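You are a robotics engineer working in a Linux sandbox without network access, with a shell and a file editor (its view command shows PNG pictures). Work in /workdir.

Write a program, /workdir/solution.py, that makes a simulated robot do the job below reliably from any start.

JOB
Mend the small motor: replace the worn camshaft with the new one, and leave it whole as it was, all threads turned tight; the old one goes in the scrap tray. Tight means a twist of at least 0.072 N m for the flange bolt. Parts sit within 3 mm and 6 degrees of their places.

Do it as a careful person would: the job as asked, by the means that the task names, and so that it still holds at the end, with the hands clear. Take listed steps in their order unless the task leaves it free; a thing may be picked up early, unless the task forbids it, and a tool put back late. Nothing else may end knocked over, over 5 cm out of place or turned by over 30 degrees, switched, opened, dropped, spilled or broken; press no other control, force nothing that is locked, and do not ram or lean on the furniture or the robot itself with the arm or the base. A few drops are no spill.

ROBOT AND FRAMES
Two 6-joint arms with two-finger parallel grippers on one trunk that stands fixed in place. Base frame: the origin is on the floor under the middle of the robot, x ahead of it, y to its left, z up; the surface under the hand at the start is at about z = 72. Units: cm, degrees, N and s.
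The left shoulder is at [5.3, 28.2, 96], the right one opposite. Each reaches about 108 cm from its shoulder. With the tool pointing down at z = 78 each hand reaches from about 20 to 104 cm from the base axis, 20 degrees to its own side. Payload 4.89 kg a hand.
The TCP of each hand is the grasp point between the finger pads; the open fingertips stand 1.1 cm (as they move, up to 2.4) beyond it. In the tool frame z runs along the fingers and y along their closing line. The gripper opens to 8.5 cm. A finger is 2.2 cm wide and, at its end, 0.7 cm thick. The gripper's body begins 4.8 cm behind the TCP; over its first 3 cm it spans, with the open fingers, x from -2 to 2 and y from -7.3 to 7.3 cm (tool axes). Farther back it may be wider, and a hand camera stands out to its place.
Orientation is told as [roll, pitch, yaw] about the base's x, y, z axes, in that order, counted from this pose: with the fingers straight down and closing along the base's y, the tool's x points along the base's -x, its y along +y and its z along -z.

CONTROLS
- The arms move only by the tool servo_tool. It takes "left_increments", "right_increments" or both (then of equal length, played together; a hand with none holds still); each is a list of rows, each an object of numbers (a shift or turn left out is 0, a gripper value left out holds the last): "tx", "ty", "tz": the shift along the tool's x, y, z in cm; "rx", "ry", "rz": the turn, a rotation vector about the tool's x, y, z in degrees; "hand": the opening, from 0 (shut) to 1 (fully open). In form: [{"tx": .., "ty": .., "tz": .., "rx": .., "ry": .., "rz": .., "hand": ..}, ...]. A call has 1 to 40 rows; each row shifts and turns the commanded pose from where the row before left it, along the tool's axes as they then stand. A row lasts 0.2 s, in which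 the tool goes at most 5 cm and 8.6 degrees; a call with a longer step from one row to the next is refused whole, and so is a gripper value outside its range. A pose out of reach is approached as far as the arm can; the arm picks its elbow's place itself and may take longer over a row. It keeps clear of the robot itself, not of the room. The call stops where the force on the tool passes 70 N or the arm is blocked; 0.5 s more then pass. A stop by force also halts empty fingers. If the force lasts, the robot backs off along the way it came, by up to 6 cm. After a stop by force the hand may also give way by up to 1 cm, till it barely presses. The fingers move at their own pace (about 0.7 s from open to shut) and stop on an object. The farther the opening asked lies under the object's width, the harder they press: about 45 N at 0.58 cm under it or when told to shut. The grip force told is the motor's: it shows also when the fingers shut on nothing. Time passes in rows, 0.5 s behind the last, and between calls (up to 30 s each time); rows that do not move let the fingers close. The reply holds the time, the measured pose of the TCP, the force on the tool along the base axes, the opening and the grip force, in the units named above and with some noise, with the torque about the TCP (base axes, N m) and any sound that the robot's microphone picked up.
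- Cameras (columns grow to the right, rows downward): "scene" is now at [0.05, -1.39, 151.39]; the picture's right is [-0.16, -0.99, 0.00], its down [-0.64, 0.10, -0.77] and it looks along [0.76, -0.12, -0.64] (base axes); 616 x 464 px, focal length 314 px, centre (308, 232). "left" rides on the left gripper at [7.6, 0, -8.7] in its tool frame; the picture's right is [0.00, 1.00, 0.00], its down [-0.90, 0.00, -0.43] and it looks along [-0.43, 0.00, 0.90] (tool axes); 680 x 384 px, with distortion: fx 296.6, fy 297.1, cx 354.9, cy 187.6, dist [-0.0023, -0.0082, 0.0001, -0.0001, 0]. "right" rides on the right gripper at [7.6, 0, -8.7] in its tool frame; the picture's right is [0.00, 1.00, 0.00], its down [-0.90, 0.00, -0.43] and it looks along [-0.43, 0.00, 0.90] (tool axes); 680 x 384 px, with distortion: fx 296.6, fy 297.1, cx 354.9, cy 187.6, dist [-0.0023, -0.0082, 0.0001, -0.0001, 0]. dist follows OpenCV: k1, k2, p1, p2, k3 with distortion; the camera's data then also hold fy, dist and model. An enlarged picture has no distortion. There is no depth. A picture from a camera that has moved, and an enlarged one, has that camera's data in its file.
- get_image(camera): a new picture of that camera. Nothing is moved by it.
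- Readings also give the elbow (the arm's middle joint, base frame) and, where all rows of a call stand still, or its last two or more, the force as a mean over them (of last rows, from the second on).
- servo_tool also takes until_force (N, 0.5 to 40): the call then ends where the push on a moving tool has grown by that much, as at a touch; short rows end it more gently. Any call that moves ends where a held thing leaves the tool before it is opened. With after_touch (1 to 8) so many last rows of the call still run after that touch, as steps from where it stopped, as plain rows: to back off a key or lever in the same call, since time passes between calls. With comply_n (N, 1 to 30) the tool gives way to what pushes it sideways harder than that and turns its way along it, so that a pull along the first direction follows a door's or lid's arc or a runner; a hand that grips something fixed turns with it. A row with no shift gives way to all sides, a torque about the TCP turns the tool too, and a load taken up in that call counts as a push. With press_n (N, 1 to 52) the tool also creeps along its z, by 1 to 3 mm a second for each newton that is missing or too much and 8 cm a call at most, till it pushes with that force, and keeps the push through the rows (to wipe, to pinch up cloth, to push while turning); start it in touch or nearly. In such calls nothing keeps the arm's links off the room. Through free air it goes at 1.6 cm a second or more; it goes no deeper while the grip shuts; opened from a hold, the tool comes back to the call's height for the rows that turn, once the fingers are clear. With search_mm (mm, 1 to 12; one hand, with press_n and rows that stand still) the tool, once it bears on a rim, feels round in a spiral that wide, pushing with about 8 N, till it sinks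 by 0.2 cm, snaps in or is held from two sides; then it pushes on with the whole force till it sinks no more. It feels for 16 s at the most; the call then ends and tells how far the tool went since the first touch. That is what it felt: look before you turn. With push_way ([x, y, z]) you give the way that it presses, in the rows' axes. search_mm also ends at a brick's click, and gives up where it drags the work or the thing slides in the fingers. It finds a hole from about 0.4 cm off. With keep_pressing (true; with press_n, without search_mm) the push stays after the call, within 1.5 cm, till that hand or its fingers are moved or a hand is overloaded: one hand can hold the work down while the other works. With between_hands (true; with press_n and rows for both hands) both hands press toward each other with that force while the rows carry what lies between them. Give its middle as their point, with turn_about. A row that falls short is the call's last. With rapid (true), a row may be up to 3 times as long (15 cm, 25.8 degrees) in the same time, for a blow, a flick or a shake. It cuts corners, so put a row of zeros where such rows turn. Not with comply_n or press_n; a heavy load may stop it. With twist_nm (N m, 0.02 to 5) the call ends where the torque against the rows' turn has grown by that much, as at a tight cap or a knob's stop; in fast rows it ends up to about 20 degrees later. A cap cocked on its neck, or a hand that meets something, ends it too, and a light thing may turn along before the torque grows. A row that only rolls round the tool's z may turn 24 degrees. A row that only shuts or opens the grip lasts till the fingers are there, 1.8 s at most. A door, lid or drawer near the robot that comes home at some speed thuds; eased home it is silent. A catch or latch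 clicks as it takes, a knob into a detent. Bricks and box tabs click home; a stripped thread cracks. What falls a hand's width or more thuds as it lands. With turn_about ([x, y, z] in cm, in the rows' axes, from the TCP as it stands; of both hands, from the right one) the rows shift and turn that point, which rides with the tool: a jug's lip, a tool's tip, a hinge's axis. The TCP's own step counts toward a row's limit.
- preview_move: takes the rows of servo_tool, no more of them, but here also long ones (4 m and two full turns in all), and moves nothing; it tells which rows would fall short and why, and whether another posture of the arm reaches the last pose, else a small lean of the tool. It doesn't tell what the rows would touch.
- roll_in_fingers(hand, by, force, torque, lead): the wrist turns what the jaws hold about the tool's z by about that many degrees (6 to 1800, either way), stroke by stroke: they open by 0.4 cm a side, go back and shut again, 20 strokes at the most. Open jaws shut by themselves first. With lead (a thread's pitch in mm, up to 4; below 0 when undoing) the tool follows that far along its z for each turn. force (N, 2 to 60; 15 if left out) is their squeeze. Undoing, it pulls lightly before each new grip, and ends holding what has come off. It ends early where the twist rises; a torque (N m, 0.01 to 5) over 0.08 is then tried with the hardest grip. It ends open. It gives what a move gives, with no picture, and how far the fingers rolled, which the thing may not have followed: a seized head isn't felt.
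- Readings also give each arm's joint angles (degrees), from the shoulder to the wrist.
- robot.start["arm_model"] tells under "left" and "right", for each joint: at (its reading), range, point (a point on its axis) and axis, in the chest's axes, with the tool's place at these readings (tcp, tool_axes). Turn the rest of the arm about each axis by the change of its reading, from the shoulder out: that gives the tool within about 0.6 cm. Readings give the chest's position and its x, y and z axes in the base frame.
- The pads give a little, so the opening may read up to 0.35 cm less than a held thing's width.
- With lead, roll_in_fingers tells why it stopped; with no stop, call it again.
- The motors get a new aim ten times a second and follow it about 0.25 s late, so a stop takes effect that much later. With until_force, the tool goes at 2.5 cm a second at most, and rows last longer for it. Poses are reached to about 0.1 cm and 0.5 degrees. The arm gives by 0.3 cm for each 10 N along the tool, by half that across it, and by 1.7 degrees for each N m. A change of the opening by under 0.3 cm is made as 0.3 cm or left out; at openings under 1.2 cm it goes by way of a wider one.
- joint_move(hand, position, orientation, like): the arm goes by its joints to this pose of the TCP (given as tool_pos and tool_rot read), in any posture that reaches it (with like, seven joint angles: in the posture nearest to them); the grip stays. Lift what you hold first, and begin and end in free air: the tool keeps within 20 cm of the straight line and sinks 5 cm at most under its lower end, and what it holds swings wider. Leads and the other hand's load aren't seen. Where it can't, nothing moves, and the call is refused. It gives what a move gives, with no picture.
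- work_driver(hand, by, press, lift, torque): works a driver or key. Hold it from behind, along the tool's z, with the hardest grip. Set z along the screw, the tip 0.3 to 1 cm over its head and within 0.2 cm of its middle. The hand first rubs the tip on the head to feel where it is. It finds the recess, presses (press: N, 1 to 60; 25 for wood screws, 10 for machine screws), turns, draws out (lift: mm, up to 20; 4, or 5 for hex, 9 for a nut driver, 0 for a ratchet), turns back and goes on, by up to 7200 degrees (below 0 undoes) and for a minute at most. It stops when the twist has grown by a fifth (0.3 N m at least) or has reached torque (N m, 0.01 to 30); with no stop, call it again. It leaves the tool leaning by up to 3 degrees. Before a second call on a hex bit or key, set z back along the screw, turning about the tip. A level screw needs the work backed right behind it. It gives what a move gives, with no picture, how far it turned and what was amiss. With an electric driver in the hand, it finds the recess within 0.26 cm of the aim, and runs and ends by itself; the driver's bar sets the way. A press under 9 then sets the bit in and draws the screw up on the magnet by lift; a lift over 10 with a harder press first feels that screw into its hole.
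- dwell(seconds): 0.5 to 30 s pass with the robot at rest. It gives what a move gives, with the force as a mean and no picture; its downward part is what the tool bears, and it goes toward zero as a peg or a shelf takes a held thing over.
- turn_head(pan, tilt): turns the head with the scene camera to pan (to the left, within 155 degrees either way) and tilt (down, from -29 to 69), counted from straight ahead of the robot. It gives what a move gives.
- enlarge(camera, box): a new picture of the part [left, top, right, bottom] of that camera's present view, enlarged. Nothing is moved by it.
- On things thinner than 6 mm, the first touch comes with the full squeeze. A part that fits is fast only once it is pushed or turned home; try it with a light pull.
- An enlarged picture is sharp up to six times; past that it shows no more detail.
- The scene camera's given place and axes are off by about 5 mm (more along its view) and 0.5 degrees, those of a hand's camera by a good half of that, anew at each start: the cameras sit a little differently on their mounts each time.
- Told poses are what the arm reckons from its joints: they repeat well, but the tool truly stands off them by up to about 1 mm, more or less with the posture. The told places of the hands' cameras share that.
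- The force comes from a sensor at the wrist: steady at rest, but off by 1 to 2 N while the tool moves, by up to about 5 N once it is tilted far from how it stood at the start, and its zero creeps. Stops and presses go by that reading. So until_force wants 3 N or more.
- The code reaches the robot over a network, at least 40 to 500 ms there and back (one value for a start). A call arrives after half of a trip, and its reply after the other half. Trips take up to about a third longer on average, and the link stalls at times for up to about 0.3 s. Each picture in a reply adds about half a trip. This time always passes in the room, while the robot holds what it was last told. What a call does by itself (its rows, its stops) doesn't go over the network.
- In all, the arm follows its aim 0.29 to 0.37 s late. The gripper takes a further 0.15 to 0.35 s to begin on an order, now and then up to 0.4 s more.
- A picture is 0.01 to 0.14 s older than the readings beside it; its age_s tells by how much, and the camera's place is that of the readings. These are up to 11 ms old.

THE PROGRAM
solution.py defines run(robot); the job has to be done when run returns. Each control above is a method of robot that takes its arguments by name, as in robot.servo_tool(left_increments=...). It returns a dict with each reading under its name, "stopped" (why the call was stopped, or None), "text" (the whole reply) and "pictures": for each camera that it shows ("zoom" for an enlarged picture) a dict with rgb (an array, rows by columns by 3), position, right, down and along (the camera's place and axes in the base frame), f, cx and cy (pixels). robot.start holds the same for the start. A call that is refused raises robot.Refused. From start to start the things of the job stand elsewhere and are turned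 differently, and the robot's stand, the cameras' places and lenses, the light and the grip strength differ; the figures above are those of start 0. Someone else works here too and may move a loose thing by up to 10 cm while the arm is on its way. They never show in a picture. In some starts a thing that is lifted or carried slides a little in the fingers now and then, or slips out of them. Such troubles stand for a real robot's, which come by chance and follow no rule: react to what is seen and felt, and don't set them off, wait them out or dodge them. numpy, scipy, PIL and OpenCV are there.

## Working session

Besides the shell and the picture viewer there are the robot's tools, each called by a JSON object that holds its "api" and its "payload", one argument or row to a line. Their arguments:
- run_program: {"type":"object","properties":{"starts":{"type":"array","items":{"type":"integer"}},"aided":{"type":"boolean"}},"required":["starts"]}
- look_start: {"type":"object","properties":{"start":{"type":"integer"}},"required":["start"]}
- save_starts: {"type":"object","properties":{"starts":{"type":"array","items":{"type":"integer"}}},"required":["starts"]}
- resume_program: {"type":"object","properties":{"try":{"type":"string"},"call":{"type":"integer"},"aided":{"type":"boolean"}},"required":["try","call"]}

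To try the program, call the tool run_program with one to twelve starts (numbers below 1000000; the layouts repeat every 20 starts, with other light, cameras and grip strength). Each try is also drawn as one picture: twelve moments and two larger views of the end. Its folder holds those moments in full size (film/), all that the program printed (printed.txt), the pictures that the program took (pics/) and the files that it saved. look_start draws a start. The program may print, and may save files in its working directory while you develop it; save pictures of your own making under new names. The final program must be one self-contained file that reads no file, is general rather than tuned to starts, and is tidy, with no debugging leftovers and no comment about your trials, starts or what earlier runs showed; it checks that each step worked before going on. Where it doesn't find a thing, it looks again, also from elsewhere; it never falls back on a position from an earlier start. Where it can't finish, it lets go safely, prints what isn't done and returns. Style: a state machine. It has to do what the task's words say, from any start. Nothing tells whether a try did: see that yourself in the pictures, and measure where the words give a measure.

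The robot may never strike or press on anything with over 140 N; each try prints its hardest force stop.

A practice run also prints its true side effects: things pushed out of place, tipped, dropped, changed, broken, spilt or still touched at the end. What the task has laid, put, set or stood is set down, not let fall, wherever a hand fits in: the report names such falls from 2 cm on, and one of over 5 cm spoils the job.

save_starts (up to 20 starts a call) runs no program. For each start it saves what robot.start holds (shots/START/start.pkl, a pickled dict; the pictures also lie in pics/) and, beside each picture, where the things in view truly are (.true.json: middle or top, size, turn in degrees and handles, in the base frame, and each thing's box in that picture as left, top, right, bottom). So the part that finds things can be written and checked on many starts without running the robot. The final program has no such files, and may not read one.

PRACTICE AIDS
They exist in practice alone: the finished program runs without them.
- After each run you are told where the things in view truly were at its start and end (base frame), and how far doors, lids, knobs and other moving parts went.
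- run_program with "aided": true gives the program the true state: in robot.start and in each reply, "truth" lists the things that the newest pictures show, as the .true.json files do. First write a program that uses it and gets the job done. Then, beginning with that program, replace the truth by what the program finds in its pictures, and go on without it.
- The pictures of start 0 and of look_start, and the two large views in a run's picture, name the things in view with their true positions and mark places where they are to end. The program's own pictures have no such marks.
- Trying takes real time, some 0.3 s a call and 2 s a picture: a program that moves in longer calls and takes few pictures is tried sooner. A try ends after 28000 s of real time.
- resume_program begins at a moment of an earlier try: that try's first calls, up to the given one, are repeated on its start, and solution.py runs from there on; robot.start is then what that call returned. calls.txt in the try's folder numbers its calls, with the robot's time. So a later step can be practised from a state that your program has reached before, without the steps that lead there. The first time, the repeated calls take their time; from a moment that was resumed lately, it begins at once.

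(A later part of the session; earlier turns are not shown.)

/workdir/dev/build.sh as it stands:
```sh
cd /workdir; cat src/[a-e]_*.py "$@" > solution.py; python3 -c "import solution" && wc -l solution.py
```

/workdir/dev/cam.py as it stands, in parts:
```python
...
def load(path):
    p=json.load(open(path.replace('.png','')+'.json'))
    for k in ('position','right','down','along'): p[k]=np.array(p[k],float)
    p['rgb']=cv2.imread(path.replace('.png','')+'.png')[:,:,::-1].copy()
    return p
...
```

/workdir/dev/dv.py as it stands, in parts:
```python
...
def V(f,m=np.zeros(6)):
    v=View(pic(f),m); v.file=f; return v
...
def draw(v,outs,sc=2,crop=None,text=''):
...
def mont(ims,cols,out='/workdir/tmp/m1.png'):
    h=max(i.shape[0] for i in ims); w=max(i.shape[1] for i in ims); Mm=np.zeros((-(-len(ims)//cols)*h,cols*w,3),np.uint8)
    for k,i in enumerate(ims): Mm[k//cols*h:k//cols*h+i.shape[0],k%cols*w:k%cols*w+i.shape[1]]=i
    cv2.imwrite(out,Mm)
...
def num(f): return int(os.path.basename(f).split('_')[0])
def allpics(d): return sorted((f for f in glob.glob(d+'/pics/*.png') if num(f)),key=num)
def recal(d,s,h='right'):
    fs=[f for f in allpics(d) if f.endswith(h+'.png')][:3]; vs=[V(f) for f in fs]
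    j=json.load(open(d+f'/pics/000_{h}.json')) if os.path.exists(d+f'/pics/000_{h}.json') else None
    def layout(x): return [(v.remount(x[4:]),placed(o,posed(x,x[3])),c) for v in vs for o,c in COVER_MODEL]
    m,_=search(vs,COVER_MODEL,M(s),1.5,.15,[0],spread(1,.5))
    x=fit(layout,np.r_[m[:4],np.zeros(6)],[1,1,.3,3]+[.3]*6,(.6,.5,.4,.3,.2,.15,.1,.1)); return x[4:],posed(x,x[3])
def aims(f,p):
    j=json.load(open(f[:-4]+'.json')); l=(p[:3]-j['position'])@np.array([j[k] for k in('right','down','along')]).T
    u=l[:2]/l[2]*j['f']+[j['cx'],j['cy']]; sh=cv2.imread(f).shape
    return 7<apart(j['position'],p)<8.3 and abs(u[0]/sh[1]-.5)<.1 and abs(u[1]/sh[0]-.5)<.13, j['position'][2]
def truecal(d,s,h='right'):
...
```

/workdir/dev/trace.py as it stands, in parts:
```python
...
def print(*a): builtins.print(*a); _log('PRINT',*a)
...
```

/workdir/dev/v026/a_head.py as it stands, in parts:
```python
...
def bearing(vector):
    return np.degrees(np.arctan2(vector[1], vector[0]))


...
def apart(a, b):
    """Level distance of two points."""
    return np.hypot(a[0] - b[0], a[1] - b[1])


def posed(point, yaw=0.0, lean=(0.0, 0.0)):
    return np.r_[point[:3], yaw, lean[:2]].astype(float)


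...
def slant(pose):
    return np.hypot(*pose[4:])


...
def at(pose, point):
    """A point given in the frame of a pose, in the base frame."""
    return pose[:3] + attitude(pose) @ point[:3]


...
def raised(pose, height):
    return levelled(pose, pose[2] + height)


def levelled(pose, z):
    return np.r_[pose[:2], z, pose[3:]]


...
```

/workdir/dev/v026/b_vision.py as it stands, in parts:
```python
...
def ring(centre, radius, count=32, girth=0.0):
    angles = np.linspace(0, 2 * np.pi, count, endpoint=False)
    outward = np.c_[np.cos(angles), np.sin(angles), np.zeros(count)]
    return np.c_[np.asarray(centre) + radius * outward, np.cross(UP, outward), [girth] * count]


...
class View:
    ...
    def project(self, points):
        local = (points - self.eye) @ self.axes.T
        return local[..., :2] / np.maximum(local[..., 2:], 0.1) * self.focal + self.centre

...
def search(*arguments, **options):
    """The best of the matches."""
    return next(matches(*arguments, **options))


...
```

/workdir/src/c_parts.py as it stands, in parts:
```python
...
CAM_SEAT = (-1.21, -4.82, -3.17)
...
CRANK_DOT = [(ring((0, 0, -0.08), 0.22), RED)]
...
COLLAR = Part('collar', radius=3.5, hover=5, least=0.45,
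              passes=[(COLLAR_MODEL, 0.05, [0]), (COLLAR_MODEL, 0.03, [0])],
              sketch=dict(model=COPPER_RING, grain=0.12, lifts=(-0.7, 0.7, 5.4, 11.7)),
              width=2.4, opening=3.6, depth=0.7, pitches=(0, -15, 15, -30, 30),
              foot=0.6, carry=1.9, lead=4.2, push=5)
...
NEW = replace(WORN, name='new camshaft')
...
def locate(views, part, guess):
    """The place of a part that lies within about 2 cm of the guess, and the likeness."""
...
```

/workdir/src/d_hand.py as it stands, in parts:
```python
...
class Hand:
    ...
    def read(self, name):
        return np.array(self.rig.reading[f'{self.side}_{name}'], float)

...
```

```bash
cd /workdir; for s in 40 41 43 55; do echo "--- $s"; grep -E "HOOK|PRINT|GRIP" runs/031_start$s/log.txt | sed 's/ d \[[^]]*\]//; s/PRINT Trying to//' | cut -c1-110 | tail -n +3| head -14; grep "LOCATE cover" runs/031_start$s/log.txt | tail -1 | sed 's/.*tilt/tilt/'; done; echo; echo natural cover slips; for f in runs/0[0-2][0-9]_*/log.txt; do grep -B3 "cover slipped" $f | grep -q INJECT || grep -B1 "cover slipped" $f | grep " l " | cut -c1-120 | sed "s|^|${f:5:12} |"; done
```

```text
--- 40
[598] HOOK drop 1.0281386725100772
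[600]  put the cover back: the cover slipped out of the fingers.
[666] GRIP [79.7 8.1 92.5 16.5 -44.1 -9.3] pitch -0 room 1.4 stretch 61.9
[715] GRIP [80.9 28 76.3 11.9 0 0] pitch -0 room 5.9 stretch 65.4
[747] HOOK drop 6.26554534596476
[749]  put the cover back: the cover slipped out of the fingers.
[3434]  put the cover back: the cover is not to be found.
[3463] PRINT Not done: put the cover back; tighten the bolts.
tilt 172 1.9s
--- 41
[582] HOOK drop 1.2359385907904281
[584]  put the cover back: the cover slipped out of the fingers.
[652] GRIP [69.6 13.7 92.5 16.9 -43.5 -9.9] pitch -0 room 1.7 stretch 50.9
[703] GRIP [72 34.8 76.4 12 0 0] pitch -0 room 7.4 stretch 55.5
[738] HOOK drop 12.867847573978361
[740]  put the cover back: the cover slipped out of the fingers.
[847] GRIP [68.1 26.6 81.3 9.3 -42.2 -2.4] pitch 0 room 4.1 stretch 50.3
[897] GRIP [71.9 34.9 76.4 11.9 0 0] pitch -0 room 7.4 stretch 55.4
[927] HOOK drop 0.01
[929]  put the cover back: the cover slipped out of the fingers.
[990] GRIP [70.2 11 87.7 12.5 0 0] pitch -0 room -0.9 stretch 62.8
[1031] PRINT The motor is mended.
tilt 0 2.8s
--- 43
[582] HOOK drop 0.6666435016290961
[584]  put the cover back: the cover slipped out of the fingers.
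[651] GRIP [75.1 7.7 92.6 13.7 -46.2 -5.2] pitch -0 room 1.1 stretch 59.0
[701] GRIP [77 29.4 76.4 12.3 0 0] pitch -0 room 7.1 stretch 61.3
[733] HOOK drop 11.257876246886788
[735]  put the cover back: the cover slipped out of the fingers.
[3738]  put the cover back: the cover is not to be found.
[3769] PRINT Not done: put the cover back; tighten the bolts.
tilt 172 1.9s
--- 55
[671] HOOK drop 0.5539337435463765
[674]  put the cover back: the cover slipped out of the fingers.
[744] GRIP [75.1 1.3 93 13.1 -13.1 -5.7] pitch -0 room 0.9 stretch 67.4
[801] GRIP [77.5 23.8 76.5 11.8 0 0] pitch -0 room 6.6 stretch 63.0
[839] HOOK drop 11.019119824494906
[842]  put the cover back: the cover slipped out of the fingers.
[3854]  put the cover back: the cover is not to be found.
[3886] PRINT Not done: put the cover back; tighten the bolts.
tilt 168 1.6s

natural cover slips
012_start3/l [996]    l move<take 16 [75.41 28.58 83.33] [12.1 -0.1 0.1] F [-0.5 0.3 0.3] T -0.02 gap 3.13  stopped in row 5 (left ha
012_start4/l [912]    l move<take 16 [76.83 27.9 93.23] [13 -0.1 -0.3] F [0.2 -0.6 -0.7] T 0.0 gap 2.41  heard: thud | stopped in row
013_start20/ [767]    l _inject<new 13 [82.85 29.59 79.32] [8.7 -0 0.1] F [-0.8 -0.6 -0.8] T 0.0 gap 3.67 {'until_force': 15} stopped
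023_start55/ [597]    l move<take 13 [75.37 0.98 89.74] [11.7 0.1 0] F [-0.4 -1.5 -0.2] T -0.02 gap 3.69 {'until_force': 15} stopped 
023_start55/ [642]    l move<carry 15 [76.19 11.24 97.61] [12 -0.5 -0.1] F [0.3 -1.5 0] T 0.0 gap 3.27  heard: thud, thud, thud | sto
024_start53/ [586]    l move<take 13 [70.24 10.91 89.74] [12 -0.2 -0.4] F [0.3 -0.2 -0.3] T -0.01 gap 2.99 {'until_force': 15} stoppe
```

```bash
cd /workdir && sh dev/build.sh && mkdir -p dev/v032 && cp src/*.py dev/v032/ && awk 'length>100' solution.py; grep -n -i -E "debug|trial|_log|truth|open\(" solution.py; python3 -m pyflakes solution.py 2>&1 | head; diff <(cat dev/v026/[a-e]_*.py) solution.py; rm -rf runs/03[01]_*/pics runs/029_*/pics
```

```text
1381 solution.py
python3.13: No module named pyflakes
463c463
<              sketch=dict(model=COVER_MODEL, grain=0.4, yaws=spread(42, 6), lifts=range(0, 15, 2),
---
>              sketch=dict(model=COVER_MODEL, grain=0.5, yaws=spread(64, 8), lifts=range(0, 19, 2),
589a590,593
> class Mistimed(Trouble):
>     """The camshaft has been turned in its seat."""
> 
> 
844a849
>     CHECK_TIMING = 'check that the dots still face each other'
849a855,859
> # A step that has not worked is tried again; these troubles lead back to an earlier one instead.
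> SETBACKS = {(State.REMOVE_COVER, Stuck): State.UNDO_BOLT,
>             (State.CHECK_TIMING, Mistimed): State.REMOVE_COLLAR}
> 
> 
863c873,874
<         self.bolts = []                     # still to be undone, or to be tightened
---
>         self.bolts = []                     # still to be turned in this round
>         self.timing = None                  # the new camshaft's yaw, dot to dot, once it is due
876,877c887
<                 if state is State.REMOVE_COVER and isinstance(trouble, Stuck):
<                     state, self.bolts = State.UNDO_BOLT, list(BOLT_HEADS)
---
>                 state = SETBACKS.get((state, type(trouble)), state)
930d939
<         self.bolts = list(BOLT_HEADS)
958c967
<         return State.SCRAP_WORN
---
>         return State.SCRAP_WORN if self.timing is None else State.FIT_NEW
997c1006,1007
<         self.install(hand, NEW, posed(seat, bearing(dot - seat)))
---
>         self.timing = bearing(dot - seat)
>         self.install(hand, NEW, posed(seat, self.timing))
1003a1014,1020
>         return State.CHECK_TIMING
> 
>     def check_timing(self):
>         place = self.measure(self.right, NEW, self.cam_seat)
>         self.places[NEW] = [place]
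>         if abs(wrap(place[3] - self.timing)) > NEW.play + 1:
>             raise Mistimed('the new camshaft has been dragged round')
1010d1026
<         self.bolts = list(BOLT_HEADS)
1069c1085
<             view = self.overlook(self.right, self.tray, swing)
---
>             view = self.overlook(self.right, self.tray, self.clearance + 7, swing)
1076,1077c1092,1093
<     def overlook(self, hand, place, swing=0):
<         """A wide picture from high over a place."""
---
>     def overlook(self, hand, place, z, swing):
>         """A wide picture of a place, with the fingertips at level z."""
1079c1095
<         self.travel(hand, levelled(place, self.clearance + 7)[:3] - 3 * toward(yaw), yaw)
---
>         self.travel(hand, levelled(place, z)[:3] - 3 * toward(yaw), yaw)
1140c1156
<         checked = []
---
>         z, checked = self.clearance + max(5, part.radius - 1), []
1142c1158
<             overview = self.overlook(hand, centre, swing)
---
>             overview = self.overlook(hand, centre, z + 2, swing)
1146c1162
<                     views = self.two_views(hand, part, spot, self.clearance + 5)
---
>                     views = self.two_views(hand, part, spot, z)
1153,1154c1169,1172
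<         known = [place for place in self.places[part]
<                  if apart(place, self.falls.get(part, place)) < 8]
---
>         known, fall = self.places[part], self.falls.get(part)
>         if fall is not None:    # a cover that may lean high on the crank is not looked at closely
>             perched = part is COVER and fall[2] > self.motor[2] + CRANK_TOP
>             known = [place for place in known if apart(place, fall) < 8 and not perched]
1164a1183
>         self.bolts = self.bolts or list(BOLT_HEADS)
1199,1200c1218,1219
<         def cost(grasp):
<             pose = compose(place, grasp)
---
>         def cost(pose):
>             grasp = compose(inverse(place), pose)
1207c1226,1230
<         return compose(place, min(part.grasps(place), key=cost))
---
>         poses = [compose(place, grasp) for grasp in part.grasps(place)]
>         poses = [pose for pose in poses if slant(pose) < 55 and room(pose, obstacles) > -1.2]
>         if not poses:
>             raise Lost(f'there is no room to take the {part.name}')
>         return min(poses, key=cost)
1237,1238c1260,1262
<         if hand.move(compose(raised(backed(place, 1), 2), hand.grasp), pace=0.25, touch=15):
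<             hand.move(pose, pace=0.25, touch=15)
---
>         free = raised(backed(place, np.cos(np.radians(slant(place)))), 2)
>         if hand.move(compose(free, hand.grasp), pace=0.25, touch=15):
>             hand.move(raised(pose, -0.8), pace=0.2, touch=15)
1323c1347
<             if not part.is_home(place, seat):
---
>             if apart(place, seat) > 0.3:    # else it has dropped into its seat, which holds it
```

{"api": "run_program", "payload": {
  "starts": [160,161,162,163,164,165,170,172,174,175,178,179]
}}

```text
start 160: the program ran to its end; ended at 1525 s after 696 calls; force stops 0; side effects: none; picture: runs/032_start160/film.png
truly, at the start (base frame, cm): new camshaft middle [75.5, -17.5, 78.7], turned 10.0 degrees; side cover middle [80.4, 5.0, 87.4], turned -90.0 degrees; flange bolt middle [72.8, 12.6, 86.1], turned -90.0 degrees; flange bolt middle [88.0, 1.8, 86.1], turned -90.0 degrees; flange bolt middle [86.1, 14.1, 86.1], turned -90.0 degrees; scrap tray top [91.5, -23.2, 73.9], turned -90.0 degrees; small motor middle [81.5, 2.4, 82.7], turned -90.0 degrees
truly, at the end (base frame, cm): side cover middle [80.4, 5.0, 87.4], turned -90.0 degrees; flange bolt middle [72.7, 12.6, 86.1], turned -179.0 degrees; flange bolt middle [76.5, -4.1, 86.1], turned 163.0 degrees; flange bolt middle [87.9, 1.8, 86.1], turned -116.0 degrees; flange bolt middle [86.0, 14.1, 86.1], turned -127.0 degrees; worn camshaft middle [91.5, -23.3, 76.5], turned -96.0 degrees; scrap tray top [91.5, -23.2, 73.9], turned -90.0 degrees
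A bolt is tight at 0.16 N m.
A bolt is tight at 0.16 N m.
A bolt is tight at 0.17 N m.
A bolt is tight at 0.15 N m.
The motor is mended.

start 161: the program ran to its end; ended at 1777 s after 690 calls; force stops 0; side effects: none; picture: runs/032_start161/film.png
truly, at the start (base frame, cm): new camshaft middle [65.5, -12.5, 78.7], turned 10.0 degrees; side cover middle [70.4, 10.0, 87.4], turned -90.0 degrees; flange bolt middle [62.8, 17.6, 86.1], turned -90.0 degrees; flange bolt middle [66.5, 0.9, 86.1], turned -90.0 degrees; flange bolt middle [78.0, 6.8, 86.1], turned -90.0 degrees; flange bolt middle [76.1, 19.1, 86.1], turned -90.0 degrees; scrap tray top [81.5, -18.2, 73.9], turned -90.0 degrees; wire brush middle [74.0, -35.0, 74.0], turned -6.0 degrees; scrap tray middle [81.5, -18.2, 75.1], turned -90.0 degrees; scrubbing brush middle [83.7, -48.0, 76.2], turned 5.0 degrees; small motor middle [71.5, 7.4, 82.7], turned -90.0 degrees
truly, at the end (base frame, cm): side cover middle [70.4, 9.9, 87.4], turned -90.0 degrees; flange bolt middle [62.7, 17.6, 86.1], turned -88.0 degrees; flange bolt middle [66.5, 0.9, 86.1], turned -84.0 degrees; flange bolt middle [77.9, 6.7, 86.1], turned 21.0 degrees; flange bolt middle [76.0, 19.0, 86.1], turned -74.0 degrees; worn camshaft middle [81.6, -18.6, 76.5], turned -102.0 degrees; scrap tray top [81.5, -18.2, 73.9], turned -90.0 degrees; rubber mallet middle [58.0, -66.0, 74.9], turned -2.0 degrees
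A bolt is tight at 0.18 N m.
A bolt is tight at 0.18 N m.
A bolt is tight at 0.16 N m.
A bolt is tight at 0.16 N m.
The motor is mended.

start 162: the program ran to its end; ended at 1604 s after 682 calls; force stops 0; side effects: none; picture: runs/032_start162/film.png
truly, at the start (base frame, cm): new camshaft middle [70.5, -17.5, 78.7], turned 10.0 degrees; side cover middle [75.4, 5.0, 87.4], turned -90.0 degrees; flange bolt middle [67.8, 12.6, 86.1], turned -90.0 degrees; flange bolt middle [71.5, -4.1, 86.1], turned -90.0 degrees; flange bolt middle [83.0, 1.8, 86.1], turned -90.0 degrees; flange bolt middle [81.1, 14.1, 86.1], turned -90.0 degrees; scrap tray top [86.5, -23.2, 73.9], turned -90.0 degrees; wire brush middle [79.0, -40.0, 74.0], turned -6.0 degrees; scrap tray middle [86.5, -23.2, 75.1], turned -90.0 degrees; scrubbing brush middle [88.7, -53.0, 76.2], turned 5.0 degrees; small motor middle [76.5, 2.4, 82.7], turned -90.0 degrees
truly, at the end (base frame, cm): side cover middle [75.4, 4.9, 87.4], turned -90.0 degrees; flange bolt middle [67.8, 12.6, 86.1], turned -145.0 degrees; flange bolt middle [71.5, -4.1, 86.1], turned 177.0 degrees; flange bolt middle [83.0, 1.7, 86.1], turned -22.0 degrees; flange bolt middle [81.1, 14.0, 86.1], turned 94.0 degrees; worn camshaft middle [86.6, -23.2, 76.5], turned -96.0 degrees; scrap tray top [86.5, -23.2, 73.9], turned -90.0 degrees
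A bolt is tight at 0.16 N m.
A bolt is tight at 0.15 N m.
A bolt is tight at 0.16 N m.
A bolt is tight at 0.18 N m.
The motor is mended.

start 163: the program ran to its end; ended at 1858 s after 860 calls; force stops 0; side effects: none; picture: runs/032_start163/film.png
truly, at the start (base frame, cm): new camshaft middle [70.5, -17.5, 78.7], turned 10.0 degrees; side cover middle [75.4, 5.0, 87.4], turned -90.0 degrees; flange bolt middle [67.8, 12.6, 86.1], turned -90.0 degrees; flange bolt middle [71.5, -4.1, 86.1], turned -90.0 degrees; flange bolt middle [83.0, 1.8, 86.1], turned -90.0 degrees; flange bolt middle [81.1, 14.1, 86.1], turned -90.0 degrees; scrap tray top [86.5, -23.2, 73.9], turned -90.0 degrees; small motor middle [76.5, 2.4, 82.7], turned -90.0 degrees; wire brush middle [79.0, -40.0, 74.0], turned -6.0 degrees; engine board middle [81.5, 3.0, 74.4], turned -90.0 degrees
truly, at the end (base frame, cm): side cover middle [75.5, 4.9, 87.4], turned -89.0 degrees; flange bolt middle [67.8, 12.4, 86.1], turned 138.0 degrees; flange bolt middle [71.8, -4.3, 86.1], turned -155.0 degrees; flange bolt middle [83.1, 1.8, 86.1], turned 128.0 degrees; flange bolt middle [81.0, 14.0, 86.1], turned -176.0 degrees; worn camshaft middle [86.7, -23.2, 76.5], turned -95.0 degrees; scrap tray top [86.5, -23.2, 73.9], turned -90.0 degrees
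A bolt is tight at 0.15 N m.
Trying to tighten the bolts: the stray bolt slipped out of the fingers.
Trying to tighten the bolts: the fingers have missed the stray bolt.
A bolt is tight at 0.15 N m.
A bolt is tight at 0.20 N m.
A bolt is tight at 0.16 N m.
The motor is mended.

start 164: the program ran to its end; ended at 1377 s after 687 calls; force stops 0; side effects: none; picture: runs/032_start164/film.png
truly, at the start (base frame, cm): new camshaft middle [70.5, -17.5, 78.7], turned 10.0 degrees; side cover middle [75.4, 5.0, 87.4], turned -90.0 degrees; flange bolt middle [67.8, 12.6, 86.1], turned -90.0 degrees; flange bolt middle [71.5, -4.1, 86.1], turned -90.0 degrees; flange bolt middle [81.1, 14.1, 86.1], turned -90.0 degrees; scrap tray top [86.5, -23.2, 73.9], turned -90.0 degrees; small motor middle [76.5, 2.4, 82.7], turned -90.0 degrees; engine board middle [81.5, 3.0, 74.4], turned -90.0 degrees
truly, at the end (base frame, cm): side cover middle [75.4, 5.0, 87.4], turned -90.0 degrees; flange bolt middle [67.8, 12.7, 86.1], turned 158.0 degrees; flange bolt middle [71.5, -4.1, 86.1], turned 77.0 degrees; flange bolt middle [82.9, 1.8, 86.1], turned 176.0 degrees; flange bolt middle [81.1, 14.1, 86.1], turned 169.0 degrees; worn camshaft middle [86.5, -23.3, 76.5], turned -101.0 degrees; scrap tray top [86.5, -23.2, 73.9], turned -90.0 degrees
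A bolt is tight at 0.18 N m.
A bolt is tight at 0.15 N m.
A bolt is tight at 0.17 N m.
A bolt is tight at 0.17 N m.
The motor is mended.

start 165: the program ran to its end; ended at 1505 s after 683 calls; force stops 0; side effects: none; picture: runs/032_start165/film.png
truly, at the start (base frame, cm): new camshaft middle [70.5, -17.5, 78.7], turned 10.0 degrees; side cover middle [75.4, 5.0, 87.4], turned -90.0 degrees; flange bolt middle [67.8, 12.6, 86.1], turned -90.0 degrees; flange bolt middle [71.5, -4.1, 86.1], turned -90.0 degrees; flange bolt middle [83.0, 1.8, 86.1], turned -90.0 degrees; flange bolt middle [81.1, 14.1, 86.1], turned -90.0 degrees; scrap tray top [86.5, -23.2, 73.9], turned -90.0 degrees; small motor middle [76.5, 2.4, 82.7], turned -90.0 degrees
truly, at the end (base frame, cm): side cover middle [75.4, 5.0, 87.4], turned -90.0 degrees; flange bolt middle [67.8, 12.7, 86.1], turned -145.0 degrees; flange bolt middle [71.5, -4.1, 86.1], turned -173.0 degrees; flange bolt middle [82.9, 1.8, 86.1], turned -16.0 degrees; flange bolt middle [81.1, 14.0, 86.1], turned -21.0 degrees; worn camshaft middle [86.1, -23.1, 76.5], turned -75.0 degrees; scrap tray top [86.5, -23.2, 73.9], turned -90.0 degrees
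A bolt is tight at 0.17 N m.
A bolt is tight at 0.19 N m.
A bolt is tight at 0.17 N m.
A bolt is tight at 0.20 N m.
The motor is mended.

start 170: the program ran to its end; ended at 1644 s after 674 calls; force stops 0; side effects: none; picture: runs/032_start170/film.png
truly, at the start (base frame, cm): new camshaft middle [65.5, -12.5, 78.7], turned 10.0 degrees; side cover middle [70.4, 10.0, 87.4], turned -90.0 degrees; flange bolt middle [62.8, 17.6, 86.1], turned -90.0 degrees; flange bolt middle [66.5, 0.9, 86.1], turned -90.0 degrees; flange bolt middle [78.0, 6.8, 86.1], turned -90.0 degrees; flange bolt middle [76.1, 19.1, 86.1], turned -90.0 degrees; scrap tray top [81.5, -18.2, 73.9], turned -90.0 degrees; small motor middle [71.5, 7.4, 82.7], turned -90.0 degrees; engine board middle [76.5, 8.0, 74.4], turned -90.0 degrees
truly, at the end (base frame, cm): side cover middle [70.4, 9.9, 87.4], turned -90.0 degrees; flange bolt middle [62.8, 17.6, 86.1], turned 30.0 degrees; flange bolt middle [66.6, 0.9, 86.1], turned 161.0 degrees; flange bolt middle [78.0, 6.8, 86.1], turned 1.0 degrees; flange bolt middle [76.1, 19.0, 86.1], turned -61.0 degrees; worn camshaft middle [81.2, -17.8, 76.5], turned -76.0 degrees; scrap tray top [81.5, -18.2, 73.9], turned -90.0 degrees; rubber mallet middle [58.0, -66.0, 74.9], turned -2.0 degrees
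A bolt is tight at 0.15 N m.
A bolt is tight at 0.17 N m.
A bolt is tight at 0.17 N m.
A bolt is tight at 0.15 N m.
The motor is mended.

start 172: the program ran to its end; ended at 1528 s after 674 calls; force stops 0; side effects: none; picture: runs/032_start172/film.png
truly, at the start (base frame, cm): new camshaft middle [70.5, -17.5, 78.7], turned 10.0 degrees; side cover middle [75.4, 5.0, 87.4], turned -90.0 degrees; flange bolt middle [67.8, 12.6, 86.1], turned -90.0 degrees; flange bolt middle [71.5, -4.1, 86.1], turned -90.0 degrees; flange bolt middle [83.0, 1.8, 86.1], turned -90.0 degrees; flange bolt middle [81.1, 14.1, 86.1], turned -90.0 degrees; scrap tray top [86.5, -23.2, 73.9], turned -90.0 degrees; small motor middle [76.5, 2.4, 82.7], turned -90.0 degrees
truly, at the end (base frame, cm): side cover middle [75.4, 4.9, 87.4], turned -90.0 degrees; flange bolt middle [67.8, 12.6, 86.1], turned 94.0 degrees; flange bolt middle [71.6, -4.1, 86.1], turned 113.0 degrees; flange bolt middle [83.0, 1.7, 86.1], turned -27.0 degrees; flange bolt middle [81.1, 14.0, 86.1], turned 49.0 degrees; worn camshaft middle [86.4, -23.3, 76.5], turned -91.0 degrees; scrap tray top [86.5, -23.2, 73.9], turned -90.0 degrees
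A bolt is tight at 0.15 N m.
A bolt is tight at 0.18 N m.
A bolt is tight at 0.15 N m.
A bolt is tight at 0.16 N m.
The motor is mended.

start 174: the program ran to its end; ended at 1649 s after 685 calls; force stops 0; side effects: none; picture: runs/032_start174/film.png
truly, at the start (base frame, cm): new camshaft middle [75.5, -17.5, 78.7], turned 10.0 degrees; side cover middle [80.4, 5.0, 87.4], turned -90.0 degrees; flange bolt middle [72.8, 12.6, 86.1], turned -90.0 degrees; flange bolt middle [76.5, -4.1, 86.1], turned -90.0 degrees; flange bolt middle [88.0, 1.8, 86.1], turned -90.0 degrees; flange bolt middle [86.1, 14.1, 86.1], turned -90.0 degrees; scrap tray top [91.5, -23.2, 73.9], turned -90.0 degrees; small motor middle [81.5, 2.4, 82.7], turned -90.0 degrees
truly, at the end (base frame, cm): side cover middle [80.3, 5.0, 87.4], turned -90.0 degrees; flange bolt middle [72.8, 12.7, 86.1], turned -121.0 degrees; flange bolt middle [76.5, -4.0, 86.1], turned -92.0 degrees; flange bolt middle [87.9, 1.8, 86.1], turned -119.0 degrees; flange bolt middle [86.1, 14.1, 86.1], turned 153.0 degrees; worn camshaft middle [91.6, -23.3, 76.5], turned -108.0 degrees; scrap tray top [91.5, -23.2, 73.9], turned -90.0 degrees
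A bolt is tight at 0.15 N m.
A bolt is tight at 0.17 N m.
A bolt is tight at 0.16 N m.
A bolt is tight at 0.17 N m.
The motor is mended.

start 175: the program ran to its end; ended at 1488 s after 703 calls; force stops 0; side effects: none; picture: runs/032_start175/film.png
truly, at the start (base frame, cm): new camshaft middle [70.5, -22.5, 78.7], turned 10.0 degrees; side cover middle [75.4, 0.0, 87.4], turned -90.0 degrees; flange bolt middle [67.8, 7.6, 86.1], turned -90.0 degrees; flange bolt middle [71.5, -9.1, 86.1], turned -90.0 degrees; flange bolt middle [83.0, -3.2, 86.1], turned -90.0 degrees; flange bolt middle [81.1, 9.1, 86.1], turned -90.0 degrees; scrap tray top [86.5, -28.2, 73.9], turned -90.0 degrees; small motor middle [76.5, -2.6, 82.7], turned -90.0 degrees; engine board middle [81.5, -2.0, 74.4], turned -90.0 degrees
truly, at the end (base frame, cm): side cover middle [75.4, -0.1, 87.4], turned -90.0 degrees; flange bolt middle [67.8, 7.6, 86.1], turned -86.0 degrees; flange bolt middle [71.5, -9.1, 86.1], turned -82.0 degrees; flange bolt middle [82.9, -3.3, 86.1], turned 96.0 degrees; flange bolt middle [81.0, 9.0, 86.1], turned 17.0 degrees; worn camshaft middle [86.7, -28.1, 76.5], turned -100.0 degrees; scrap tray top [86.5, -28.2, 73.9], turned -90.0 degrees
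A bolt is tight at 0.15 N m.
A bolt is tight at 0.18 N m.
A bolt is tight at 0.16 N m.
A bolt is tight at 0.17 N m.
The motor is mended.

start 178: the program ran to its end; ended at 1617 s after 687 calls; force stops 0; side effects: none; picture: runs/032_start178/film.png
truly, at the start (base frame, cm): new camshaft middle [65.5, -12.5, 78.7], turned 10.0 degrees; side cover middle [70.4, 10.0, 87.4], turned -90.0 degrees; flange bolt middle [62.8, 17.6, 86.1], turned -90.0 degrees; flange bolt middle [66.5, 0.9, 86.1], turned -90.0 degrees; flange bolt middle [78.0, 6.8, 86.1], turned -90.0 degrees; flange bolt middle [76.1, 19.1, 86.1], turned -90.0 degrees; scrap tray top [81.5, -18.2, 73.9], turned -90.0 degrees; small motor middle [71.5, 7.4, 82.7], turned -90.0 degrees; scrap tray middle [81.5, -18.2, 75.1], turned -90.0 degrees; wire brush middle [74.0, -35.0, 74.0], turned -6.0 degrees; engine board middle [76.5, 8.0, 74.4], turned -90.0 degrees
truly, at the end (base frame, cm): side cover middle [70.4, 9.9, 87.4], turned -90.0 degrees; flange bolt middle [62.8, 17.6, 86.1], turned -118.0 degrees; flange bolt middle [66.5, 0.9, 86.1], turned -127.0 degrees; flange bolt middle [78.0, 6.8, 86.1], turned -115.0 degrees; flange bolt middle [76.1, 19.0, 86.1], turned -117.0 degrees; worn camshaft middle [81.7, -18.2, 76.5], turned -101.0 degrees; scrap tray top [81.5, -18.2, 73.9], turned -90.0 degrees; rubber mallet middle [58.0, -66.0, 74.9], turned -2.0 degrees
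A bolt is tight at 0.17 N m.
A bolt is tight at 0.16 N m.
A bolt is tight at 0.16 N m.
A bolt is tight at 0.17 N m.
The motor is mended.

start 179: the program ran to its end; ended at 1444 s after 679 calls; force stops 0; side effects: none; picture: runs/032_start179/film.png
truly, at the start (base frame, cm): new camshaft middle [65.5, -22.5, 78.7], turned 10.0 degrees; side cover middle [70.4, 0.0, 87.4], turned -90.0 degrees; flange bolt middle [62.8, 7.7, 86.1], turned -90.0 degrees; flange bolt middle [66.5, -9.1, 86.1], turned -90.0 degrees; flange bolt middle [76.1, 9.1, 86.1], turned -90.0 degrees; scrap tray top [81.5, -28.2, 73.9], turned -90.0 degrees; small motor middle [71.5, -2.6, 82.7], turned -90.0 degrees; wire brush middle [74.0, -45.0, 74.0], turned -6.0 degrees; scrap tray middle [81.5, -28.2, 75.1], turned -90.0 degrees
truly, at the end (base frame, cm): side cover middle [70.4, 0.0, 87.4], turned -90.0 degrees; flange bolt middle [62.8, 7.6, 86.1], turned -55.0 degrees; flange bolt middle [66.5, -9.1, 86.1], turned -86.0 degrees; flange bolt middle [78.0, -3.2, 86.1], turned -113.0 degrees; flange bolt middle [76.1, 9.1, 86.1], turned -19.0 degrees; worn camshaft middle [82.6, -27.9, 76.5], turned -137.0 degrees; scrap tray top [81.5, -28.2, 73.9], turned -90.0 degrees
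A bolt is tight at 0.15 N m.
A bolt is tight at 0.17 N m.
A bolt is tight at 0.16 N m.
A bolt is tight at 0.15 N m.
The motor is mended.
```

```bash
cd /workdir && cat > dev/inside.py <<'EOF'
exec(open('/workdir/dev/dv.py').read())
run=sys.argv[1]; ims=[]
for d in sorted(glob.glob(f'runs/{run}_*')):
    s=int(d.split('start')[1]); m,mo=recal(d,s); seat=posed(at(mo,CAM_SEAT),76)
    near=[f for f in allpics(d) if 'zoom' in f and (a:=aims(f,seat))[0] and 103<a[1]<105.2]
    vs=[V(f,m) for f in near[-2:]]
    p,a=locate(vs,NEW,seat); c,b=locate(vs,COLLAR,raised(p,.89))
    print(s,'pic',num(near[-1]),'cam yaw %.1f slant %.0f (%.1f) off seat %.2f dz %.2f | collar over gear %.2f off %.2f (%.1f)'%(p[3],slant(p),a,apart(p,seat),p[2]-seat[2],c[2]-p[2],apart(c,p),b),flush=True)
    ims.append(draw(vs[0],[ring(p[:3]+[.3,1.3,0],3.6,4)],crop=220,text=str(s)))
mont(ims,6)
EOF
python3 dev/inside.py 032
```

```text
160 pic 457 cam yaw 75.6 slant 0 (1.9) off seat 0.06 dz 0.02 | collar over gear 0.77 off 0.08 (1.2)
161 pic 459 cam yaw 76.1 slant 0 (1.8) off seat 0.03 dz 0.04 | collar over gear 0.83 off 0.09 (1.3)
162 pic 446 cam yaw 76.0 slant 0 (1.9) off seat 0.02 dz -0.02 | collar over gear 0.75 off 0.06 (1.2)
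163 pic 448 cam yaw 76.9 slant 0 (1.7) off seat 0.06 dz 0.03 | collar over gear 0.68 off 0.05 (1.2)
164 pic 451 cam yaw 80.6 slant 0 (1.8) off seat 0.05 dz 0.04 | collar over gear 0.70 off 0.04 (1.2)
165 pic 447 cam yaw 76.0 slant 0 (1.9) off seat 0.06 dz 0.04 | collar over gear 0.90 off 0.07 (1.3)
170 pic 442 cam yaw 77.7 slant 0 (1.8) off seat 0.10 dz 0.02 | collar over gear 0.77 off 0.05 (1.2)
172 pic 440 cam yaw 76.6 slant 0 (1.9) off seat 0.01 dz -0.04 | collar over gear 0.79 off 0.05 (1.2)
174 pic 453 cam yaw 75.3 slant 0 (1.9) off seat 0.03 dz 0.00 | collar over gear 0.71 off 0.08 (1.1)
175 pic 469 cam yaw 75.4 slant 0 (1.7) off seat 0.02 dz 0.05 | collar over gear 0.71 off 0.10 (1.1)
178 pic 449 cam yaw 77.7 slant 0 (1.8) off seat 0.04 dz -0.01 | collar over gear 0.70 off 0.03 (1.2)
179 pic 454 cam yaw 74.9 slant 0 (2.0) off seat 0.03 dz 0.07 | collar over gear 0.87 off 0.04 (1.1)
```

View /workdir/tmp/m1.png

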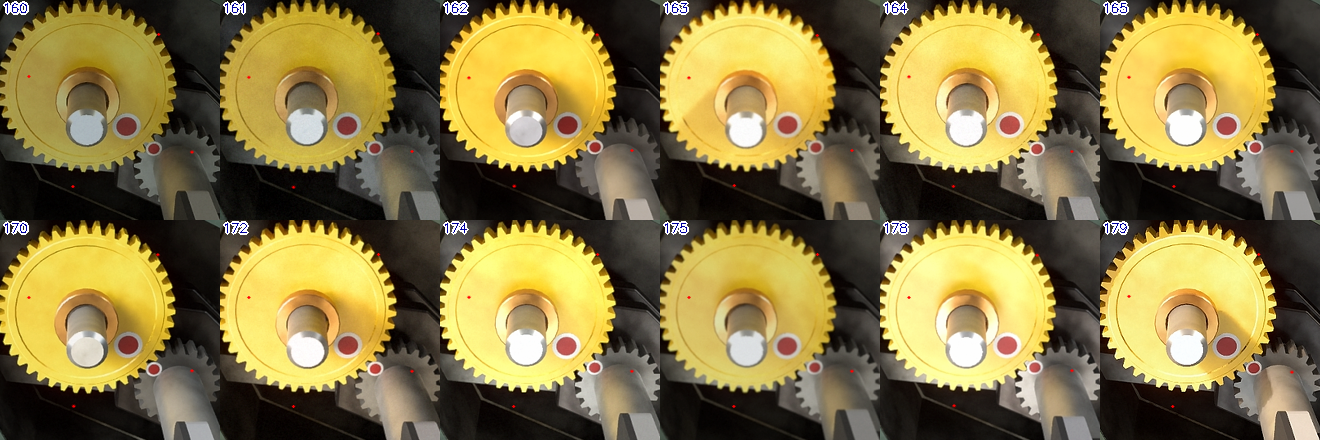

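View /workdir/runs/032_start163/film.png

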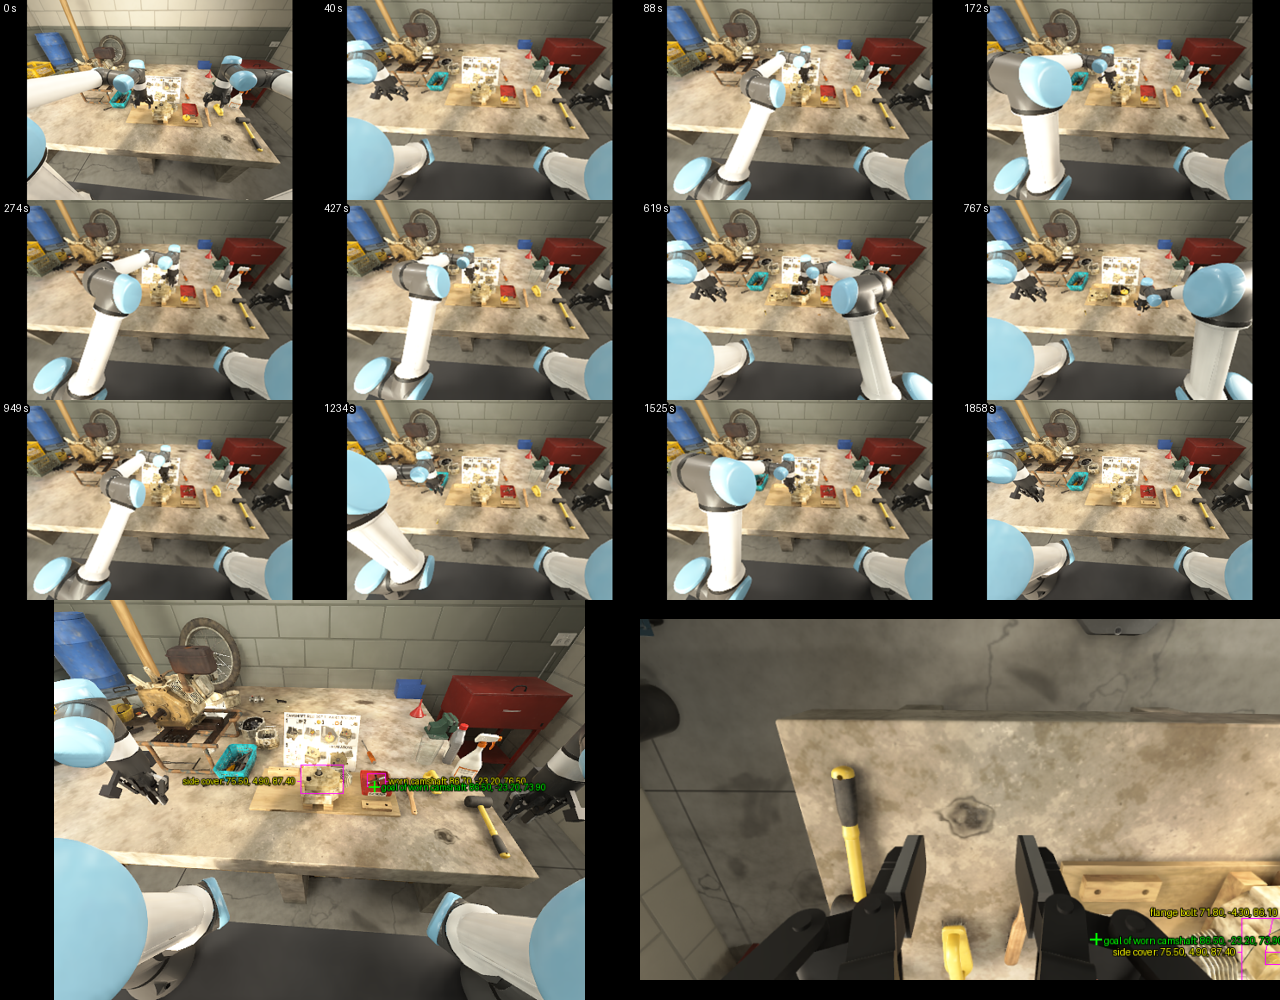

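{"api": "save_starts", "payload": {
  "starts": [160,161,162,163,164,165,170,172,174,175,178,179]
}}

```text
shots/160: start.pkl, pics/000_scene.true.json, pics/000_right.true.json, pics/000_left.true.json
shots/161: start.pkl, pics/000_scene.true.json, pics/000_right.true.json, pics/000_left.true.json
shots/162: start.pkl, pics/000_scene.true.json, pics/000_right.true.json, pics/000_left.true.json
shots/163: start.pkl, pics/000_scene.true.json, pics/000_right.true.json, pics/000_left.true.json
shots/164: start.pkl, pics/000_scene.true.json, pics/000_right.true.json, pics/000_left.true.json
shots/165: start.pkl, pics/000_scene.true.json, pics/000_right.true.json, pics/000_left.true.json
shots/170: start.pkl, pics/000_scene.true.json, pics/000_right.true.json, pics/000_left.true.json
shots/172: start.pkl, pics/000_scene.true.json, pics/000_right.true.json, pics/000_left.true.json
shots/174: start.pkl, pics/000_scene.true.json, pics/000_right.true.json, pics/000_left.true.json
shots/175: start.pkl, pics/000_scene.true.json, pics/000_right.true.json, pics/000_left.true.json
shots/178: start.pkl, pics/000_scene.true.json, pics/000_right.true.json, pics/000_left.true.json
shots/179: start.pkl, pics/000_scene.true.json, pics/000_right.true.json, pics/000_left.true.json
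```

```bash
cd /workdir && cat > tmp/a.py <<'EOF'
exec(open('/workdir/dev/dv.py').read())
for d in sorted(glob.glob('runs/032_*')):
    s=int(d.split('start')[1]); m,mo,sc=truecal(d,s); seat=posed(at(mo,CAM_SEAT),76); mark=levelled(mo,seat[2])
    zs=[f for f in allpics(d) if 'zoom' in f]
    near=[f for f in zs if (a:=aims(f,seat))[0] and 103<a[1]<105.2]
    out=[]
    for a,b in zip(near,near[1:]):
        if num(b)-num(a)>4 or abs(V(a).focal[0]-V(near[-1]).focal[0])>60: continue
        vs=[V(a,m),V(b,m)]; p,k=locate(vs,NEW,seat)
        c=cv2.imread(a); u=vs[0].project(at(p,[-2,0,0])).astype(int)
        if c[u[1],u[0],1]>150: out.append('%d:%.1f'%(num(b),p[3]))
        else: out.append('(worn %.1f)'%p[3])
    dots=[]
    for f in zs:
        if num(f)<num(near[0]) or num(f)>num(near[-1]): continue
        j=json.load(open(f[:-4]+'.json'))
        if 105.3<j['position'][2]<107 and apart(j['position'],seat)<8.5:
            q,k=search([V(f,m)],CRANK_DOT,mark,2,.03); dots.append('%.1f'%bearing(q-seat))
    print(s,'motor yaw %.1f'%mo[3],'dot',*dots,'cam',*out,flush=True)
EOF
python3 tmp/a.py
```

```text
160 motor yaw -0.0 dot 76.0 cam (worn 76.5) 413:75.2 (worn 77.0) 419:75.5 (worn 75.8)
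161 motor yaw -0.1 dot 75.8 cam (worn 75.7) 413:76.7 417:76.1 420:76.2 459:78.3
162 motor yaw -0.1 dot 75.8 cam (worn 76.0) 401:76.7 404:77.2 408:76.5 446:76.1
163 motor yaw -0.1 dot 75.9 cam (worn 75.4) 405:77.1 408:76.1 411:77.1 448:76.9
164 motor yaw 0.2 dot 76.5 cam (worn 76.4) 408:79.2 411:80.1 414:79.6 451:79.1
165 motor yaw 0.0 dot 76.2 cam (worn 76.2) 403:75.2 406:76.0 409:75.1 447:76.3
170 motor yaw -0.0 dot 76.1 cam (worn 76.0) 396:77.2 400:77.4 403:78.1 442:78.0
172 motor yaw -0.1 dot 75.4 cam (worn 76.5) 393:75.6 397:76.6 400:77.2 440:76.8
174 motor yaw -0.0 dot 75.9 cam (worn 76.5) 409:75.5 413:75.7 416:75.4 453:75.5
175 motor yaw -0.1 dot 76.1 cam (worn 75.6) 426:76.0 429:75.5 433:75.7 469:75.3
178 motor yaw -0.0 dot 75.9 cam 342:76.4 405:78.0 408:76.3 411:78.0 449:76.4
179 motor yaw -0.1 dot 76.4 cam (worn 76.4) 410:75.6 413:75.7 416:75.2 454:74.9
```

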